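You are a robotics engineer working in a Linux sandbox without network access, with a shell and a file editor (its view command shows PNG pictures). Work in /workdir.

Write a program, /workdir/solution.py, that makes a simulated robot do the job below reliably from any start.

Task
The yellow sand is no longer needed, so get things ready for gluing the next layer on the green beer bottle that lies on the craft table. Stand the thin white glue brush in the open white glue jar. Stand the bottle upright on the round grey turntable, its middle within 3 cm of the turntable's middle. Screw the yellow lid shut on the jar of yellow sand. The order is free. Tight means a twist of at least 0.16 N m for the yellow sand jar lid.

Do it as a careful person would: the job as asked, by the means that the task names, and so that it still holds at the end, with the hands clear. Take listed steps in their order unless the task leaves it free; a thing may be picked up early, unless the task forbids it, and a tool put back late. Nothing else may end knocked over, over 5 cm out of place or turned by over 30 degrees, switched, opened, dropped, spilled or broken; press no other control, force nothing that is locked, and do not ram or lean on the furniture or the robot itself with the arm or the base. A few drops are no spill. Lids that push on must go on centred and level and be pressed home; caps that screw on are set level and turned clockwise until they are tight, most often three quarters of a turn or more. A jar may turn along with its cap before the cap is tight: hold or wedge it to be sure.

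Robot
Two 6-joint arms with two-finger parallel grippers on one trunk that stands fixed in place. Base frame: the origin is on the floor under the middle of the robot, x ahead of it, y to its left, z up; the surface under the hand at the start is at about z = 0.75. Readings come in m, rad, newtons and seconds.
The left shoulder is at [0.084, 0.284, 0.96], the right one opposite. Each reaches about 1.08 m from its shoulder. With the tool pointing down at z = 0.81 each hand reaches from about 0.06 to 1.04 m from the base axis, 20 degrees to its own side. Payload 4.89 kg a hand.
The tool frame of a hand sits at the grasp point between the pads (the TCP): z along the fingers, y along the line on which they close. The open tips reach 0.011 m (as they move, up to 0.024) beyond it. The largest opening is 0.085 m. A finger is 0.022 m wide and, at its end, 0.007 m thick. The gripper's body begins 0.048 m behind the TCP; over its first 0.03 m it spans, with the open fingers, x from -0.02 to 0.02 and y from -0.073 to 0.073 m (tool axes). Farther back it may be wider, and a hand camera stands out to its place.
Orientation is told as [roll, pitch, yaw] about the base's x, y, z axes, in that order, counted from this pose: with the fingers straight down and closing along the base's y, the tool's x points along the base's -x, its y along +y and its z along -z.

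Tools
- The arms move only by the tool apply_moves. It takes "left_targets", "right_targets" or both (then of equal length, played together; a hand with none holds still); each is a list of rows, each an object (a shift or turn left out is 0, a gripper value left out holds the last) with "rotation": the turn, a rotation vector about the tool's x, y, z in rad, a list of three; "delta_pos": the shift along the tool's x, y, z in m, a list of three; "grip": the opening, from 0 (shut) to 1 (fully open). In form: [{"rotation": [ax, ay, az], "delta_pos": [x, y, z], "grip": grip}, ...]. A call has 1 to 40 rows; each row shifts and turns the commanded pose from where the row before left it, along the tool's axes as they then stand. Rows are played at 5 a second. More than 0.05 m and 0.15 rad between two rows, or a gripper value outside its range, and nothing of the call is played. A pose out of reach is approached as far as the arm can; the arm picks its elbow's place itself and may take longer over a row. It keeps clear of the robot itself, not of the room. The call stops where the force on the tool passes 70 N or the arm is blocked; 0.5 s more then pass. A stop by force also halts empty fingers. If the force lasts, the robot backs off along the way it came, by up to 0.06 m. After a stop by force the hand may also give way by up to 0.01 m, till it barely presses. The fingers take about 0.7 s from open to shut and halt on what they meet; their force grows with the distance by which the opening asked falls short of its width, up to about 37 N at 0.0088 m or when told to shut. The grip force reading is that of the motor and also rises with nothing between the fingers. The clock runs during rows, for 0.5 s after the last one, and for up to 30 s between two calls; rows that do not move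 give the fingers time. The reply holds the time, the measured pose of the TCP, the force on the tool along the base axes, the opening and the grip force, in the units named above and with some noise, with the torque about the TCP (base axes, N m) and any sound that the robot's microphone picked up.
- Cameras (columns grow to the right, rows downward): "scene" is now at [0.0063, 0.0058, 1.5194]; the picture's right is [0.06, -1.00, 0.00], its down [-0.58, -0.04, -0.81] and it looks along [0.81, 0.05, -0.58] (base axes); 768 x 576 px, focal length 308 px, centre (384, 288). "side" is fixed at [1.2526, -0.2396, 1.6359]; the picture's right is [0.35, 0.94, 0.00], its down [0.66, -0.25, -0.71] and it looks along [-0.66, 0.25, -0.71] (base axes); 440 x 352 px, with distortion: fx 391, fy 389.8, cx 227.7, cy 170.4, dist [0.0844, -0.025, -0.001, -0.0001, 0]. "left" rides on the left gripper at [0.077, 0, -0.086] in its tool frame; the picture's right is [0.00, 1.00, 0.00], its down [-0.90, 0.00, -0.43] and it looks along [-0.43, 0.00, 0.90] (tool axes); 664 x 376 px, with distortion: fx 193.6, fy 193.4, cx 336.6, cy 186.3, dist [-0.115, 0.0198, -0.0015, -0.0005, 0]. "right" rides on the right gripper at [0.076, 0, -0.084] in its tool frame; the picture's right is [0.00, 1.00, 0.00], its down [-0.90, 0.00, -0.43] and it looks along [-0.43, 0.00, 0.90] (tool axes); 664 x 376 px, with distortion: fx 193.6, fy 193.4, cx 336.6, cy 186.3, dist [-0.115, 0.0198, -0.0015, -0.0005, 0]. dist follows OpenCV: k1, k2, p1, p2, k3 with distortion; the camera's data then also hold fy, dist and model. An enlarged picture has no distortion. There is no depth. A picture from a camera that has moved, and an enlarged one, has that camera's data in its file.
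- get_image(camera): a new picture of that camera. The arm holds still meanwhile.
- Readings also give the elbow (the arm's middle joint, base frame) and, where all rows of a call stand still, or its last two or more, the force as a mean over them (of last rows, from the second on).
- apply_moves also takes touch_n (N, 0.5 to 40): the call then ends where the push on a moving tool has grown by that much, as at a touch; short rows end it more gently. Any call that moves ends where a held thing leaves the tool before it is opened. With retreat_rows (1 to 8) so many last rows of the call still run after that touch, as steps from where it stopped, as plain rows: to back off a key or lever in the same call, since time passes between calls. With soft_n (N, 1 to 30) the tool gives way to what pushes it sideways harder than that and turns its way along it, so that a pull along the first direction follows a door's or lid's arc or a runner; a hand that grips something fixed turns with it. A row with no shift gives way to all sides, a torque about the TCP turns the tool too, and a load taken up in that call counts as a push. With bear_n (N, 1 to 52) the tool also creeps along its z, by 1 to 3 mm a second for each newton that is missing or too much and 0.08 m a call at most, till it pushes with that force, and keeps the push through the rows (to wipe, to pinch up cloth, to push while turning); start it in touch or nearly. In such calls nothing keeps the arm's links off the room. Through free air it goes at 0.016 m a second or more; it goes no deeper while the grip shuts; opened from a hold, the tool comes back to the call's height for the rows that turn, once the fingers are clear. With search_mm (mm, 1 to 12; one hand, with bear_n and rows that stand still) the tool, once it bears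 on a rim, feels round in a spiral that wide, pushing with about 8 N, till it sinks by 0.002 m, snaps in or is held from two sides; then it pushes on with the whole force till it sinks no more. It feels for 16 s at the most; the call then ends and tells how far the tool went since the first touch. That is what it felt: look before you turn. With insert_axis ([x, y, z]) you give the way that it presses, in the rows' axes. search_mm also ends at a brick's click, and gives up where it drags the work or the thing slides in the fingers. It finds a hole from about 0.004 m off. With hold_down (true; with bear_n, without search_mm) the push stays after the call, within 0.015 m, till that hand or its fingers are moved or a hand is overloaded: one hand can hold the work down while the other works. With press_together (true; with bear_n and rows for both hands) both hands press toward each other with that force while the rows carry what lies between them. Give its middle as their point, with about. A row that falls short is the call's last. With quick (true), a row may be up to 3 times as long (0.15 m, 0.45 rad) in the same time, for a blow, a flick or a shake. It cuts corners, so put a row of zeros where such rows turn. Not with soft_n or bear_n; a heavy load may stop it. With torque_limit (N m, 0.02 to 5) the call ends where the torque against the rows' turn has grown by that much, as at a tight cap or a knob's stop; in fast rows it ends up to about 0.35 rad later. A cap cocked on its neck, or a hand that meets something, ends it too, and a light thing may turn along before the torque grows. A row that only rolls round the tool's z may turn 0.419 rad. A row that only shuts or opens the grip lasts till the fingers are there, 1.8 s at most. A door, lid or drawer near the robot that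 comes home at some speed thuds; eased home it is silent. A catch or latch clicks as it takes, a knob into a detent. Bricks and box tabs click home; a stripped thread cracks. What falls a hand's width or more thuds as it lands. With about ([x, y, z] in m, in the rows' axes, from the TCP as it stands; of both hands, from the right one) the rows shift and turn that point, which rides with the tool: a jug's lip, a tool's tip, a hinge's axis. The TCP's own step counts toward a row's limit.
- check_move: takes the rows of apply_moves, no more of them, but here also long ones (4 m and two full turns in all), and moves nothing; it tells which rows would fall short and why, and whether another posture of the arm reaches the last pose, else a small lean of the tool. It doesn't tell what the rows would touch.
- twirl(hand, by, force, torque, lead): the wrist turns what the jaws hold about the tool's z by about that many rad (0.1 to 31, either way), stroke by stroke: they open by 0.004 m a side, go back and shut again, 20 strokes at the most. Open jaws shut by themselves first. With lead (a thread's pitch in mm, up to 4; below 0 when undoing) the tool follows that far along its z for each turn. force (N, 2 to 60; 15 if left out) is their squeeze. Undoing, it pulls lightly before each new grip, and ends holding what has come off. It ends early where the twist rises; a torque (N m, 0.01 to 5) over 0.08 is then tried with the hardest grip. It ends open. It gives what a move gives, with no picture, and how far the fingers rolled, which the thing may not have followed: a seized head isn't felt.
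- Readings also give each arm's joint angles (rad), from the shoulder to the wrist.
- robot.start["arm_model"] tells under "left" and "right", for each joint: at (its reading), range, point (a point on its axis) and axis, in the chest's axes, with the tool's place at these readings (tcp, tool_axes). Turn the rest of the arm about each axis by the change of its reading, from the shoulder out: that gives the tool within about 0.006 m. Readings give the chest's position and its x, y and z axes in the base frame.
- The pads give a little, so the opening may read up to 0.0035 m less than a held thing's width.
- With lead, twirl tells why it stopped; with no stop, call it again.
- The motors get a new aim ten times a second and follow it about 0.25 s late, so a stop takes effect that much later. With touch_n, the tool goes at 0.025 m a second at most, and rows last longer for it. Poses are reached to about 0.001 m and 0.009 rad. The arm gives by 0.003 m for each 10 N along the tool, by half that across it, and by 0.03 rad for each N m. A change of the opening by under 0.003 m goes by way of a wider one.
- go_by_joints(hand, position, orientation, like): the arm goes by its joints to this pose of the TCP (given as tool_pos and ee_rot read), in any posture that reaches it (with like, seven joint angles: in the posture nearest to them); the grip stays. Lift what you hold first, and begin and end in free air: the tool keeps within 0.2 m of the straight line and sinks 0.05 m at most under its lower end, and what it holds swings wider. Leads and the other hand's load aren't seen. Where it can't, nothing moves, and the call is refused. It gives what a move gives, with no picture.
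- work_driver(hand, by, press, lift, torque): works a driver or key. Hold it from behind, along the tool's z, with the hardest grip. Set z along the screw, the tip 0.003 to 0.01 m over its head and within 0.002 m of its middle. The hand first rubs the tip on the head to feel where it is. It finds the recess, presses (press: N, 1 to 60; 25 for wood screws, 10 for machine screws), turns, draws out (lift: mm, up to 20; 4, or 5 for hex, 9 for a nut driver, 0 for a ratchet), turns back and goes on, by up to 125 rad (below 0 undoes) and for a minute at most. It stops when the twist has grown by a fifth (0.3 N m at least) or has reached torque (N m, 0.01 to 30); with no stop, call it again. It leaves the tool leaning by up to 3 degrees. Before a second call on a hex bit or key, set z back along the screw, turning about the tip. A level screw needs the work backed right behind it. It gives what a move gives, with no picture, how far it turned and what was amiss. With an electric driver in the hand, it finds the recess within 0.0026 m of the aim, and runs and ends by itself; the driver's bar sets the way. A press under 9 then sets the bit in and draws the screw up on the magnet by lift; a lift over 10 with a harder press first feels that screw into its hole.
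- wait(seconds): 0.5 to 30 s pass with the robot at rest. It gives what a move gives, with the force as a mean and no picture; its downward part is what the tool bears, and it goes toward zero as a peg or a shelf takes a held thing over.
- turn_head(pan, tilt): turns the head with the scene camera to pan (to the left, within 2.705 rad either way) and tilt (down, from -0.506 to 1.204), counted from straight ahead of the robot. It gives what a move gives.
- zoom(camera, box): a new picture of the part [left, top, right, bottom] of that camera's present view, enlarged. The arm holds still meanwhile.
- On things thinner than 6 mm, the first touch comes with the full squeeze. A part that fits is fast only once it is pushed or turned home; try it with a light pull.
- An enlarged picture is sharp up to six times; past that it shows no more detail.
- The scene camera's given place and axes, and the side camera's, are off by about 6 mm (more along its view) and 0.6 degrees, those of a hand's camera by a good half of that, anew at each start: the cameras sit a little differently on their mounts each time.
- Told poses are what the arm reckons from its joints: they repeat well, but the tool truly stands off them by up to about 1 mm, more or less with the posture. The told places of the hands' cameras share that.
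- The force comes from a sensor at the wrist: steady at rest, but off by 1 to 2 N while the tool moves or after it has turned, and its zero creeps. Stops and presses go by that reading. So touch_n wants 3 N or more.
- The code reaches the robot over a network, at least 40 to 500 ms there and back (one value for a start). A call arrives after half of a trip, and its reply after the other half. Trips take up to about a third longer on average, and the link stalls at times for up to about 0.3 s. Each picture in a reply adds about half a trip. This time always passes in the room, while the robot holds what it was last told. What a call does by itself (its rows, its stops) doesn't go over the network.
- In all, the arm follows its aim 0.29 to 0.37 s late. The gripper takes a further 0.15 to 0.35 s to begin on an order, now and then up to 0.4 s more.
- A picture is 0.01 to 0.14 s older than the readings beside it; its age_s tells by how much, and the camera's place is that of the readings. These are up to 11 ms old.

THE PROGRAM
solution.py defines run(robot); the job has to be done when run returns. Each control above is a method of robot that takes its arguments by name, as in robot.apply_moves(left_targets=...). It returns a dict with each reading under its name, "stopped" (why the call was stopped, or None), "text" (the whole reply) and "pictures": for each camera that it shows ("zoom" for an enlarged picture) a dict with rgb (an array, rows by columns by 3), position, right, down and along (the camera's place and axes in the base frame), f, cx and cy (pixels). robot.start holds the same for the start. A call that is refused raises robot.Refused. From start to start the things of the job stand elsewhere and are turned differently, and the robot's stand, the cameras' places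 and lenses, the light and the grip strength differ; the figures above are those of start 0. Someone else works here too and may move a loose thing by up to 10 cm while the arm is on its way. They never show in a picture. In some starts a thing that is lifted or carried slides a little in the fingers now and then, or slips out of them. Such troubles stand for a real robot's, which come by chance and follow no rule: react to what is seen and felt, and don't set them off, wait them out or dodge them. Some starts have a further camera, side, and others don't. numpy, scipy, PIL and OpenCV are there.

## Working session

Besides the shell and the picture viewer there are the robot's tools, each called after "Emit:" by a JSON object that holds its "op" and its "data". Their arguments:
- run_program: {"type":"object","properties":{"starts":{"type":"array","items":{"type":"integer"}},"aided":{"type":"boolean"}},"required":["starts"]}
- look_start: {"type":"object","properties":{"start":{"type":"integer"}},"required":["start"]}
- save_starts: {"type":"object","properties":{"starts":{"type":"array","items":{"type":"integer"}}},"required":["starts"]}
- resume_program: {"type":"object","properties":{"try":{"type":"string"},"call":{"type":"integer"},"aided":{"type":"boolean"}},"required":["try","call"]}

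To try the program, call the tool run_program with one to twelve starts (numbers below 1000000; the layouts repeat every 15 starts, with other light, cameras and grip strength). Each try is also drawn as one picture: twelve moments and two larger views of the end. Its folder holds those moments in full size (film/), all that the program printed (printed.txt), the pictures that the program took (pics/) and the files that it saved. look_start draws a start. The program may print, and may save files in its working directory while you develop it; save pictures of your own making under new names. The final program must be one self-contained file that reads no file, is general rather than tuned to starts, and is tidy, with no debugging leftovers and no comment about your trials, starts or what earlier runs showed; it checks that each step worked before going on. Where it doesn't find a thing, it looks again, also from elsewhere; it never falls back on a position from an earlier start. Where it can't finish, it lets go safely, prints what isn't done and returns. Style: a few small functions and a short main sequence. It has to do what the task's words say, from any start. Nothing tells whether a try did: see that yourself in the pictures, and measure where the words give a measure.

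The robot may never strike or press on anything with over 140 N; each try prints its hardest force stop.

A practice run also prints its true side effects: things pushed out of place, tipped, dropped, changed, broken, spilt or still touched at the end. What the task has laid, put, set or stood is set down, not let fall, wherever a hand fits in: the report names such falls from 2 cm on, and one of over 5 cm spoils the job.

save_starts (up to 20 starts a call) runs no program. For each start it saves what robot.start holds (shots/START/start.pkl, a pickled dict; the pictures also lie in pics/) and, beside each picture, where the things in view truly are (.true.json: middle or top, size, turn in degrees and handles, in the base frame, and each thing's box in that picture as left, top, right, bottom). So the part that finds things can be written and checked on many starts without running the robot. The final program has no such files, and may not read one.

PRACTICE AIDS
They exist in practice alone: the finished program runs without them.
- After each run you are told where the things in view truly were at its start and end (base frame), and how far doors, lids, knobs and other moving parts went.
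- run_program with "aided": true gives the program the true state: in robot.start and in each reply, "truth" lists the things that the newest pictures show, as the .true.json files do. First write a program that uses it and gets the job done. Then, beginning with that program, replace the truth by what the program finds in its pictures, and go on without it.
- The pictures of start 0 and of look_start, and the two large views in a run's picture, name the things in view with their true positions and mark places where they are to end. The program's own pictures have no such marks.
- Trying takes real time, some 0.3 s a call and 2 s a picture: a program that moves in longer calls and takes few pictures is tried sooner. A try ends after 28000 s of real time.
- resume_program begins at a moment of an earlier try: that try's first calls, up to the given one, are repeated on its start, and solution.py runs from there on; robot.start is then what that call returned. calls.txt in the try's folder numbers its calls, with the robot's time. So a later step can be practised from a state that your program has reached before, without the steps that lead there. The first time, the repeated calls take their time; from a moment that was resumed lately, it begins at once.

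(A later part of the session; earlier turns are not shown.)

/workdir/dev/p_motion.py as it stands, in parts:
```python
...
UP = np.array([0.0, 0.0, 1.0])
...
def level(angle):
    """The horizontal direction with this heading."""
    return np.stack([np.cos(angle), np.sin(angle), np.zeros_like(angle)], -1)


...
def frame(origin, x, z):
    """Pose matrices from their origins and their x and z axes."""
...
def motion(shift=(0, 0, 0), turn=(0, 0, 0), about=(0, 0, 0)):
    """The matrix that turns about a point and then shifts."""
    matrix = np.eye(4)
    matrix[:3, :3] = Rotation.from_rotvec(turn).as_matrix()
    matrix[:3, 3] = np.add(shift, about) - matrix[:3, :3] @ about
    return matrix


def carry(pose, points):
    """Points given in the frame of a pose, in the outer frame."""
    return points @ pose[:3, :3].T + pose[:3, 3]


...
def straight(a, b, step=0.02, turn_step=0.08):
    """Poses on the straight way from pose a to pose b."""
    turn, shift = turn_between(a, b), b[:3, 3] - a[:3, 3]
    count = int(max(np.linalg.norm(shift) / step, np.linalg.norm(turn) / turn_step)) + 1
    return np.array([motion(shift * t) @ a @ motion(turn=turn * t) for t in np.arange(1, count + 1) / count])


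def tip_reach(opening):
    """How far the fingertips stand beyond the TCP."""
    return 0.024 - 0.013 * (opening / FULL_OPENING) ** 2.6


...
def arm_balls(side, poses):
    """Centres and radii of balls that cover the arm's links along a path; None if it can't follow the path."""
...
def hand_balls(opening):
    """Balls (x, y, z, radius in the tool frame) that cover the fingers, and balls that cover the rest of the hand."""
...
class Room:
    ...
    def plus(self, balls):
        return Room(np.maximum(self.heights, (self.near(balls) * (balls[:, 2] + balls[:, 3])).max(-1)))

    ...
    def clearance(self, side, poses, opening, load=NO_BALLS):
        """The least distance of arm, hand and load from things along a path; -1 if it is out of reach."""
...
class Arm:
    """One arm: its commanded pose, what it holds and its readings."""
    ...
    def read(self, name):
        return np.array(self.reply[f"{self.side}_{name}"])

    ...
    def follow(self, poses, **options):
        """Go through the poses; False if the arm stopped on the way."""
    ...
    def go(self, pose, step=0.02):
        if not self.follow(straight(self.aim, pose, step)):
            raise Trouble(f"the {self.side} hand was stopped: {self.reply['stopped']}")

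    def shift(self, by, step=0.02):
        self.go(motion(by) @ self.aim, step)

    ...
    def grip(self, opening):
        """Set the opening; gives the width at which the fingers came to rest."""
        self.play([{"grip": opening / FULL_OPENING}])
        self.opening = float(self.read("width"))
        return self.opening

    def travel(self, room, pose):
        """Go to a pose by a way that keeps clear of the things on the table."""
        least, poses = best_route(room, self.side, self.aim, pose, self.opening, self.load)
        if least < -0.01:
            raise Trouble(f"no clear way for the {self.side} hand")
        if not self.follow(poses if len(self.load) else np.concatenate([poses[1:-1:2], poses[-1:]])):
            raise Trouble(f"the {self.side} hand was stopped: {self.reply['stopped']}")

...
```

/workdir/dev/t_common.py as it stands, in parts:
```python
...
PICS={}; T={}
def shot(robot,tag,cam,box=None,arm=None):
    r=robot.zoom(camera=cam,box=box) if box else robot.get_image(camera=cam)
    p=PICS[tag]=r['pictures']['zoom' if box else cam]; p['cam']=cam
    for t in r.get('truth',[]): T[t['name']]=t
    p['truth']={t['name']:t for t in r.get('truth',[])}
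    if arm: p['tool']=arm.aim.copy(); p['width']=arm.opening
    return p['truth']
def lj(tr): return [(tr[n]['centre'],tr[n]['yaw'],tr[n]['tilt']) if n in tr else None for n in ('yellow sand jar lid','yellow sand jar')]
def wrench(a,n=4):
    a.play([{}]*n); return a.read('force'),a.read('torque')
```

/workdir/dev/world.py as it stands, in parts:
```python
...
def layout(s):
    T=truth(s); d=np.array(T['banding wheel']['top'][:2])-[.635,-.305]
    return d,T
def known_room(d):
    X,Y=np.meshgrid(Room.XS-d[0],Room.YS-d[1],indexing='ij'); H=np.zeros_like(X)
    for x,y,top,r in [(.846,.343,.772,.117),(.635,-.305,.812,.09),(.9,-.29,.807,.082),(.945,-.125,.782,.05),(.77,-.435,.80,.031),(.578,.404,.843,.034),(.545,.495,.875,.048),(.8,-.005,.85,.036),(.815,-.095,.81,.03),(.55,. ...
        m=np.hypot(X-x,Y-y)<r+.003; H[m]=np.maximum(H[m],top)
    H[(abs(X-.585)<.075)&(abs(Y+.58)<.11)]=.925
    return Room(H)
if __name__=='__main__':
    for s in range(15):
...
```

```bash
cd /workdir; cat > dev/l2.py <<'E'
exec(open('/workdir/dev/world.py').read())
def hold(tilt,flip,back=None,low=0.002):
    z=np.array([np.sin(tilt),0,-np.cos(tilt)]); x=np.array([np.cos(tilt),0,np.sin(tilt)])
    corner=tip_reach(0.047)*z-0.011*x
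    return frame(np.array([-(back if back is not None else 0.003 if tilt>0.1 else 0.011),0,low])-corner,-flip*x,z)
def balls(side,g,opening):
    f,b=hand_balls(opening); B=np.vstack([f,b,[[.058,0,-.112,.015]]]); c,r=arm_balls(side,g[None])
    return np.vstack([np.c_[carry(g,B[:,:3]),B[:,3]],np.c_[c[0],r]])
def solve(room,jar,verbose=False):
    az=np.radians(np.arange(-180,180,10)); res=[]
    for hs,ts in (('left','right'),('right','left')):
        H=[]
        for tilt,h in product((0.9,1.1,1.25,1.4),(0.008,0.022,0.036)):
            for a,g in zip(az,frame(jar,level(az),UP)@hold(tilt,-1,-0.004,h)):
                c=room.clearance(hs,straight(motion(-0.06*g[:3,2]+0.02*UP)@g,g),0.065)
                if c>0.005: H.append((c,tilt,h,a,balls(hs,g,0.047)))
        S=[]
        for tilt,flip in product((0,0.25,0.5,0.75),(1,-1)):
            G=frame(jar+0.07*UP,level(az),UP)@hold(tilt,flip)
            c=np.array([room.clearance(ts,np.array([g,motion(0.03*UP)@g]),0.062) for g in G])
            S.append((tilt,flip,c,[balls(ts,g,0.062) if x>0.005 else None for g,x in zip(G,c)]))
        best=(-1,)
        for c,tilt,h,a,B in H:
            for t2,flip,c2,BB in S:
                m=np.array([-1 if b is None else min(x,(np.linalg.norm(b[:,None,:3]-B[:,:3],axis=2)-b[:,None,3]-B[:,3]).min()) for x,b in zip(c2,BB)])
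                m=ndimage.minimum_filter1d(m,4,mode='wrap'); k=np.argmax(m)
                best=max(best,(round(min(c,m[k]),3),hs,tilt,h,round(np.degrees(a)),t2,flip,round(np.degrees(az[k])),int((m>0.008).sum()*10+30)))
        res.append(best)
    return res
if __name__=='__main__':
  for s in range(15):
    d,T=layout(s); room=known_room(d); jar=np.array([*T['yellow sand jar']['centre'][:2],.75])
    room=room.plus(np.array([[.635+d[0],-.305+d[1],1.05,.04]]))
    print(s,jar[:2],*[tuple(float(x) if not isinstance(x,str) else x for x in r) for r in solve(room,jar)],flush=True)
E
sed -i "s/^if __name__=='__main__':/if sys.argv[0].endswith('world.py'):/" dev/world.py; time python dev/l2.py
```

```text
0 [0.873 0.105] (0.005, 'left', 1.1, 0.022, -100.0, 0.75, 1.0, 0.0, 30.0) (-0.001, 'right', 1.1, 0.022, -20.0, 0.0, 1.0, 140.0, 30.0)
1 [ 0.913 -0.067] (-0.012, 'left', 1.1, 0.036, -80.0, 0.75, -1.0, -10.0, 30.0) (-0.055, 'right', 0.9, 0.036, -40.0, 0.5, 1.0, -30.0, 30.0)
2 [0.823 0.068] (0.016, 'left', 0.9, 0.008, -80.0, 0.5, 1.0, 100.0, 60.0) (0.009, 'right', 1.1, 0.022, -30.0, 0.25, 1.0, 140.0, 40.0)
3 [0.652 0.041] (0.023, 'left', 1.1, 0.008, -130.0, 0.25, 1.0, 50.0, 90.0) (0.013, 'right', 1.1, 0.008, -60.0, 0.5, 1.0, 130.0, 40.0)
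4 [0.774 0.086] (0.016, 'left', 0.9, 0.008, -70.0, 0.5, 1.0, 110.0, 70.0) (0.02, 'right', 1.1, 0.008, -30.0, 0.25, 1.0, 140.0, 50.0)
5 [0.809 0.132] (0.015, 'left', 0.9, 0.008, -110.0, 0.5, 1.0, 70.0, 90.0) (0.009, 'right', 1.1, 0.022, -30.0, 0.25, 1.0, 140.0, 40.0)
6 [0.774 0.048] (0.016, 'left', 0.9, 0.008, -80.0, 0.5, 1.0, 100.0, 90.0) (0.001, 'right', 0.9, 0.008, -40.0, 0.5, 1.0, 100.0, 30.0)
7 [ 0.954 -0.055] (-0.012, 'left', 1.1, 0.036, -80.0, 0.75, 1.0, -10.0, 30.0) (-1.0,)
8 [ 0.937 -0.073] (-0.012, 'left', 1.1, 0.036, -80.0, 0.75, -1.0, -10.0, 30.0) (-1.0,)
9 [ 0.677 -0.06 ] (0.023, 'left', 1.1, 0.008, -120.0, 0.25, 1.0, 60.0, 90.0) (0.001, 'right', 0.9, 0.008, -40.0, 0.5, 1.0, -170.0, 30.0)
10 [0.815 0.1  ] (0.016, 'left', 0.9, 0.008, -120.0, 0.5, 1.0, 70.0, 90.0) (0.009, 'right', 1.1, 0.022, -30.0, 0.25, 1.0, 140.0, 40.0)
11 [0.878 0.088] (0.015, 'left', 0.9, 0.008, -100.0, 0.5, 1.0, 80.0, 60.0) (-0.003, 'right', 1.1, 0.036, -30.0, 0.75, -1.0, 60.0, 30.0)
12 [ 0.735 -0.018] (0.016, 'left', 0.9, 0.008, -80.0, 0.5, 1.0, 100.0, 90.0) (-0.002, 'right', 0.9, 0.008, -30.0, 0.5, 1.0, -140.0, 30.0)
13 [0.855 0.026] (0.015, 'left', 1.1, 0.008, -110.0, 0.5, 1.0, 40.0, 50.0) (0.012, 'right', 1.1, 0.008, -40.0, 0.0, 1.0, 130.0, 50.0)
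14 [0.864 0.075] (0.014, 'left', 1.1, 0.008, -110.0, 0.25, 1.0, 50.0, 60.0) (-0.008, 'right', 0.9, 0.022, -40.0, 0.5, -1.0, 60.0, 30.0)
real	0m48.908s
user	0m45.682s
sys	0m3.212s
```

```bash
cd /workdir; tail -1 runs/012_start7/calls.txt; cat > dev/t_lid4.py <<'E'
def twist(a,centre,w1,w0):
    F,Tq=w1[0]-w0[0],w1[1]-w0[1]
    return float(round((Tq+np.cross(a.read('tool_pos')-centre,F))[2],3))
def run(robot):
    a=Arm(robot,'left'); b=Arm(robot,'right'); box=[247,170,427,272]; shot(robot,'x','left',box,a); room=known_room((-.05,-.05))
    centre=np.array([*T['yellow sand jar']['centre'][:2],.822]); rel=hold(0.65,-1,0.002)
    a.go(frame(centre,level(-0.9),UP)@rel); w=wrench(a); a.grip(0); a.shift(0.03*UP,0.005); print('weight',wrench(a)[0]-w[0],lj(shot(robot,'l','left',box,a)))
    a.load=np.c_[carry(np.linalg.inv(rel),np.array([[0,0,-.02],[0,0,-.05]])),[.026,.026]]
    c=np.array([0.62,0.1,1.12]); a.travel(room,frame(c,level(-1.75),UP)@rel); print(lj(shot(robot,'air','left',box,a)))
    g=frame(c-0.072*UP,level(0.9),UP)@hold(1.4,-1,0.015)@motion((0,0,0.008)); b.travel(room,motion(-0.07*g[:3,2])@g); shot(robot,'hold0','right'); shot(robot,'hold0s','scene',[250,150,490,330])
    print(robot.check_move(right_targets=[{'delta_pos':[0,0,0.07]}])['text'][:300])
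    b.go(g,0.01); print(b.read('tool_pos'),g[:3,3]); w0=wrench(a); v0=wrench(b); print(b.grip(0)); a.pressing=b.pressing=True
    w=wrench(a); v=wrench(b); print('held',w[0]-w0[0],twist(a,c,w,w0),twist(b,c,v,v0),lj(shot(robot,'hold1','right'))); shot(robot,'hold1s','scene',[250,150,490,330])
    for k in range(12):
        a.follow([motion(turn=-0.07*UP,about=c)@a.aim]); w=wrench(a,5); v=wrench(b,5)
        print(k,'F',w[0]-w0[0],twist(a,c,w,w0),twist(b,c,v,v0),[k for k in a.reply if not k.startswith(('left','right','chest','head'))][3:-2],lj(shot(robot,f'k{k}','scene',[300,150,420,240])))
        if abs(twist(b,c,v,v0))>0.45: break
    b.grip(0.07); w=wrench(a,5); v=wrench(b,5); print('open',twist(a,c,w,w0),twist(b,c,v,v0),lj(shot(robot,'e','scene',[250,150,490,330])))
    pickle.dump(PICS,open('pics.pkl','wb'))
E
cat dev/p_motion.py dev/p_view.py dev/t_common.py dev/t_lid4.py > solution.py
```

```text
294 481.4 s apply_moves
```

Emit:
{"op": "resume_program", "data": {"try": "012_start7", "call": 294, "aided": true}}

```text
start 7: the program crashed; ended at 502 s after 10 calls; force stops 0; side effects: sand yellow was pushed out of place; sand yellow/cap is still touched; picture: runs/013_start7/film.png
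truly, at the start (base frame, m): glue brush middle [0.643, 0.381, 0.754], turned -110.0 degrees; glue jar middle [0.528, 0.353, 0.797], turned 90.0 degrees; beer bottle middle [0.564, 0.19, 0.787], turned -148.0 degrees; banding wheel top [0.585, -0.355, 0.812], turned 90.0 degrees; yellow sand jar middle [0.954, -0.055, 0.789], turned 169.0 degrees; small spray bottle trigger middle [0.54, -0.23, 0.93], turned to -0.0 degrees (shut 0.0, open 20.0); red sand jar lid middle [0.508, -0.14, 0.826], turned 87.0 degrees; small spray bottle middle [0.51, -0.235, 0.862], turned -170.0 degrees; pink paint tube cap middle [0.515, 0.422, 0.845], turned 37.0 degrees; paint bottle cap middle [0.5, 0.437, 0.85], turned 60.0 degrees; blue sand jar lid middle [0.5, -0.045, 0.826], turned 78.0 degrees; paint bottle cap middle [0.489, 0.456, 0.862], turned 110.0 degrees; purple paint tube cap middle [0.465, 0.436, 0.845], turned -67.0 degrees; white paint tube cap middle [0.525, 0.458, 0.846], turned 108.0 degrees; red sand jar middle [0.508, -0.14, 0.789], turned 87.0 degrees; pink paint tube middle [0.512, 0.426, 0.8], turned 37.0 degrees
truly, at the end (base frame, m): glue brush middle [0.643, 0.381, 0.754], turned -110.0 degrees; glue jar middle [0.528, 0.353, 0.797], turned 90.0 degrees; beer bottle middle [0.564, 0.19, 0.787], turned -148.0 degrees; banding wheel top [0.585, -0.355, 0.812], turned 90.0 degrees; yellow sand jar middle [0.62, 0.099, 1.086], turned -157.0 degrees; yellow sand jar lid middle [0.62, 0.099, 1.123], turned -165.0 degrees; spares drawer middle [0.541, -0.579, 0.867], slid to 0.0 (shut 0.0, open 0.095); blue sand jar lid middle [0.5, -0.045, 0.826], turned 78.0 degrees; mini drawer chest middle [0.535, -0.63, 0.835], turned 90.0 degrees; small spray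 bottle trigger middle [0.54, -0.23, 0.93], turned to -0.0 degrees (shut 0.0, open 20.0); rinsing glass middle [0.75, -0.055, 0.8], turned 90.0 degrees; blue sand jar middle [0.5, -0.045, 0.789], turned 78.0 degrees; red sand jar lid middle [0.508, -0.14, 0.826], turned 87.0 degrees; glue jar lid middle [0.528, 0.269, 0.757], turned 89.0 degrees; funnel middle [0.627, -0.126, 0.791], turned -70.0 degrees; sticks drawer middle [0.541, -0.579, 0.785], slid to 0.0 (shut 0.0, open 0.095)
truly, parts that move: small spray bottle trigger turns from 0 (shut) to 20 (open) degrees: -0 at the start, -0 to -0 on the way, -0 at the end; spares drawer slides from 0 (shut) to 95 (open) mm: 0 at the start, 0 to 0 on the way, 0 at the end; sticks drawer slides from 0 (shut) to 95 (open) mm: 0 at the start, 0 to 0 on the way, 0 at the end
weight [-0.2  0.3 -1. ] [([0.957, -0.049, 0.855], -117.0, 0), ([0.957, -0.049, 0.818], -108.0, 0)]
[([0.62, 0.099, 1.123], -165.0, 0), ([0.62, 0.099, 1.086], -157.0, 0)]
Traceback (most recent call last):
  File "solution.py", line 339, in run
    g=frame(c-0.072*UP,level(0.9),UP)@hold(1.4,-1,0.015)@motion((0,0,0.008)); b.travel(room,motion(-0.07*g[:3,2])@g); shot(robot,'hold0','right'); shot(robot,'hold0s','scene',[250,150,490,330])
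                                                                              ~~~~~~~~^^^^^^^^^^^^^^^^^^^^^^^^^^^^^^
  File "solution.py", line 256, in travel
    raise Trouble(f"no clear way for the {self.side} hand")
<run_path>.Trouble: no clear way for the right hand
```

```bash
cd /workdir; cat > dev/l3.py <<'E'
src=open('/workdir/dev/l2.py').read(); exec(src[:src.index('def solve')])
room=known_room((-.05,-.05)); az=np.radians(np.arange(-180,180,10))
for c in ([0.62,0.1,1.12],[0.7,0.05,1.12],[0.7,0.1,1.0],[0.75,0.0,1.05],[0.78,0.1,0.95]):
  c=np.array(c); print(c)
  for tilt,flip in product((1.2,1.57),(1,-1)):
    G=frame(c-0.072*UP,level(az),UP)@hold(tilt,flip,-0.002,0.015); cl=np.array([room.clearance('right',straight(motion(-0.07*g[:3,2])@g,g),0.085) for g in G])
    print('  R',tilt,flip,np.degrees(az[cl>0.02]).round())
  for tilt in (0.35,0.8):
    G=frame(c,level(az),UP)@hold(tilt,-1); cl=np.array([room.clearance('left',g[None],0.05) for g in G]); print('  L',tilt,np.degrees(az[cl>0.02]).round())
E
python dev/l3.py
```

```text
[0.62 0.1  1.12]
  R 1.2 1 [-10.   0.  10.  20.  30.  40.  50.  60.  70.  80. 130.]
  R 1.2 -1 [-10.   0.  10.  60.  70.  80. 130.]
  R 1.57 1 [ 0. 10. 20.]
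  R 1.57 -1 []
  L 0.35 [-180. -170. -160. -150. -140. -130. -120. -110. -100.  -90.  -80.  -70.  -60.  -50.  -40.  -30.    0.   10.   20.   30.   40.   50.   60.   70.   80.   90.  100.  110.  120.  130.  140.  150.  160.
  170.]
  L 0.8 [-150. -140. -130. -120. -110. -100.  -90.  -80.  -70.  -60.  -50.  -40.  -30.    0.   10.   20.   30.   40.   50.   60.   70.   80.   90.  100.]
[0.7  0.05 1.12]
  R 1.2 1 [-20. -10.   0.  10.  20.  30.  40.  50.  60.  70.]
  R 1.2 -1 [-20. -10.   0.  50.  60.  70.]
  R 1.57 1 [-10.   0.  10.]
  R 1.57 -1 []
  L 0.35 [-150. -140. -130. -120. -110. -100.  -90.  -80.  -70.  -60.  -50.  -40.  -30.  -10.    0.   10.   20.   30.   40.   50.   60.   70.   80.   90.]
  L 0.8 [-130. -120. -110. -100.  -90.  -80.  -70.  -60.  -50.  -40.    0.   10.   20.   30.   40.   50.   60.   70.]
[0.7 0.1 1. ]
  R 1.2 1 [-20. -10.   0.  10.]
  R 1.2 -1 [-20. -10.   0.  10.]
  R 1.57 1 []
  R 1.57 -1 []
  L 0.35 [-180. -170. -160. -150. -140. -130. -120. -110. -100.  -90.  -80.  -70.  -60.  -50.  -40.  -30.    0.   10.   20.   30.   40.   50.   60.   70.   80.   90.  100.  110.  120.  130.  140.  150.  160.
  170.]
  L 0.8 [-150. -140. -130. -120. -110. -100.  -90.  -80.  -70.  -60.  -50.  -40.  -30.    0.   10.   20.   30.   40.   50.   60.   70.   80.   90.  100.]
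[0.75 0.   1.05]
  R 1.2 1 [-20. -10. 120.]
  R 1.2 -1 [-20. -10. 120.]
  R 1.57 1 [-10.]
  R 1.57 -1 []
  L 0.35 [-130. -120. -110. -100.  -90.  -80.  -70.  -60.  -50.  -40.  -10.    0.   10.   20.   30.   40.   50.   60.   70.]
  L 0.8 [-120. -110. -100.  -90.  -80.  -70.  -60.  -50.  -40.  -10.    0.   10.   20.   30.   40.   50.   60.]
[0.78 0.1  0.95]
  R 1.2 1 [-20. -10.   0.  10.]
  R 1.2 -1 [-20. -10.   0.]
  R 1.57 1 []
  R 1.57 -1 []
  L 0.35 [-180. -170. -160. -150. -140. -130. -120. -110. -100.  -90.  -80.  -70.  -60.  -50.  -40.  -30.    0.   10.   20.   30.   40.   50.   60.   70.   80.   90.  100.  110.  120.  130.  140.]
  L 0.8 [-130. -120. -110. -100.  -90.  -80.  -70.  -60.  -50.  -40.  -30.    0.   10.   20.   30.   40.   50.   60.   70.   80.   90.]
```

```bash
cd /workdir; sed -i 's/level(0.9),UP)@hold(1.4,-1,0.015)/level(1.1),UP)@hold(1.2,1,0.015)/' dev/t_lid4.py; cat dev/p_motion.py dev/p_view.py dev/t_common.py dev/t_lid4.py > solution.py
```

```text
(no output)
```

Emit:
{"op": "resume_program", "data": {"try": "012_start7", "call": 294, "aided": true}}

```text
start 7: the program ran to its end; ended at 556 s after 50 calls; force stops 0; side effects: sand yellow was pushed out of place; sand yellow/cap is still touched; picture: runs/014_start7/film.png
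truly, at the start (base frame, m): glue brush middle [0.643, 0.381, 0.754], turned -110.0 degrees; glue jar middle [0.528, 0.353, 0.797], turned 90.0 degrees; beer bottle middle [0.564, 0.19, 0.787], turned -148.0 degrees; banding wheel top [0.585, -0.355, 0.812], turned 90.0 degrees; yellow sand jar middle [0.954, -0.055, 0.789], turned 169.0 degrees; small spray bottle trigger middle [0.54, -0.23, 0.93], turned to -0.0 degrees (shut 0.0, open 20.0); red sand jar lid middle [0.508, -0.14, 0.826], turned 87.0 degrees; small spray bottle middle [0.51, -0.235, 0.862], turned -170.0 degrees; pink paint tube cap middle [0.515, 0.422, 0.845], turned 37.0 degrees; paint bottle cap middle [0.5, 0.437, 0.85], turned 60.0 degrees; blue sand jar lid middle [0.5, -0.045, 0.826], turned 78.0 degrees; paint bottle cap middle [0.489, 0.456, 0.862], turned 110.0 degrees; purple paint tube cap middle [0.465, 0.436, 0.845], turned -67.0 degrees; white paint tube cap middle [0.525, 0.458, 0.846], turned 108.0 degrees; red sand jar middle [0.508, -0.14, 0.789], turned 87.0 degrees; pink paint tube middle [0.512, 0.426, 0.8], turned 37.0 degrees
truly, at the end (base frame, m): glue brush middle [0.643, 0.381, 0.754], turned -110.0 degrees; glue jar middle [0.528, 0.353, 0.797], turned 90.0 degrees; beer bottle middle [0.564, 0.19, 0.787], turned -148.0 degrees; banding wheel top [0.585, -0.355, 0.812], turned 90.0 degrees; yellow sand jar middle [0.618, 0.098, 1.086], turned -172.0 degrees; yellow sand jar lid middle [0.619, 0.1, 1.123], turned 172.0 degrees; blue sand jar lid middle [0.5, -0.045, 0.826], turned 78.0 degrees; blue sand jar middle [0.5, -0.045, 0.789], turned 78.0 degrees; rinsing glass middle [0.75, -0.055, 0.8], turned 90.0 degrees; red sand jar lid middle [0.508, -0.14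, 0.826], turned 87.0 degrees; small spray bottle trigger middle [0.54, -0.23, 0.93], turned to -0.0 degrees (shut 0.0, open 20.0); funnel middle [0.627, -0.126, 0.791], turned -70.0 degrees; glue jar lid middle [0.528, 0.269, 0.757], turned 89.0 degrees; red sand jar middle [0.508, -0.14, 0.789], turned 87.0 degrees; mixing cup middle [0.765, -0.145, 0.78], turned 90.0 degrees; pink paint tube cap middle [0.515, 0.422, 0.845], turned 37.0 degrees
truly, parts that move: small spray bottle trigger turns from 0 (shut) to 20 (open) degrees: -0 at the start, -0 to -0 on the way, -0 at the end; spares drawer slides from 0 (shut) to 95 (open) mm: 0 at the start, 0 to 0 on the way, 0 at the end; sticks drawer slides from 0 (shut) to 95 (open) mm: 0 at the start, 0 to 0 on the way, 0 at the end
weight [ 0.   0.3 -1.2] [([0.957, -0.049, 0.855], -117.0, 0), ([0.957, -0.049, 0.818], -108.0, 0)]
[([0.62, 0.1, 1.124], -165.0, 0), ([0.62, 0.1, 1.087], -157.0, 0)]
every row is in reach
[0.614 0.09  1.079] [0.615 0.09  1.078]
0.0459
held [ 0.1 -0.2  0.5] -0.041 0.023 [([0.62, 0.1, 1.124], -165.0, 0), ([0.62, 0.1, 1.087], -157.0, 0)]
0 F [ 0.4 -0.6  0.4] 0.206 -0.295 [] [([0.621, 0.1, 1.124], -169.0, 0), ([0.62, 0.1, 1.087], -157.0, 0)]
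1 F [ 0.  -0.6  1.5] 0.289 -0.264 [] [([0.62, 0.1, 1.124], -173.0, 0), ([0.62, 0.1, 1.087], -157.0, 0)]
2 F [-0.2 -1.3  1.9] 0.398 -0.358 [] [([0.62, 0.1, 1.124], -175.0, 0), ([0.62, 0.1, 1.087], -159.0, 0)]
3 F [-0.2 -1.9  1.2] 0.225 -0.2 [] [([0.62, 0.099, 1.124], 180.0, 1), ([0.619, 0.099, 1.087], -164.0, 1)]
4 F [-0.1 -1.8  1.1] 0.424 -0.306 [] [([0.62, 0.099, 1.124], 176.0, 2), ([0.619, 0.098, 1.087], -168.0, 2)]
5 F [ 0.6 -1.1  1.7] 0.572 -0.543 [] [([0.62, 0.099, 1.124], 173.0, 3), ([0.619, 0.098, 1.087], -171.0, 3)]
open 0.043 0.086 [([0.619, 0.1, 1.123], 172.0, 3), ([0.618, 0.098, 1.086], -172.0, 3)]
```

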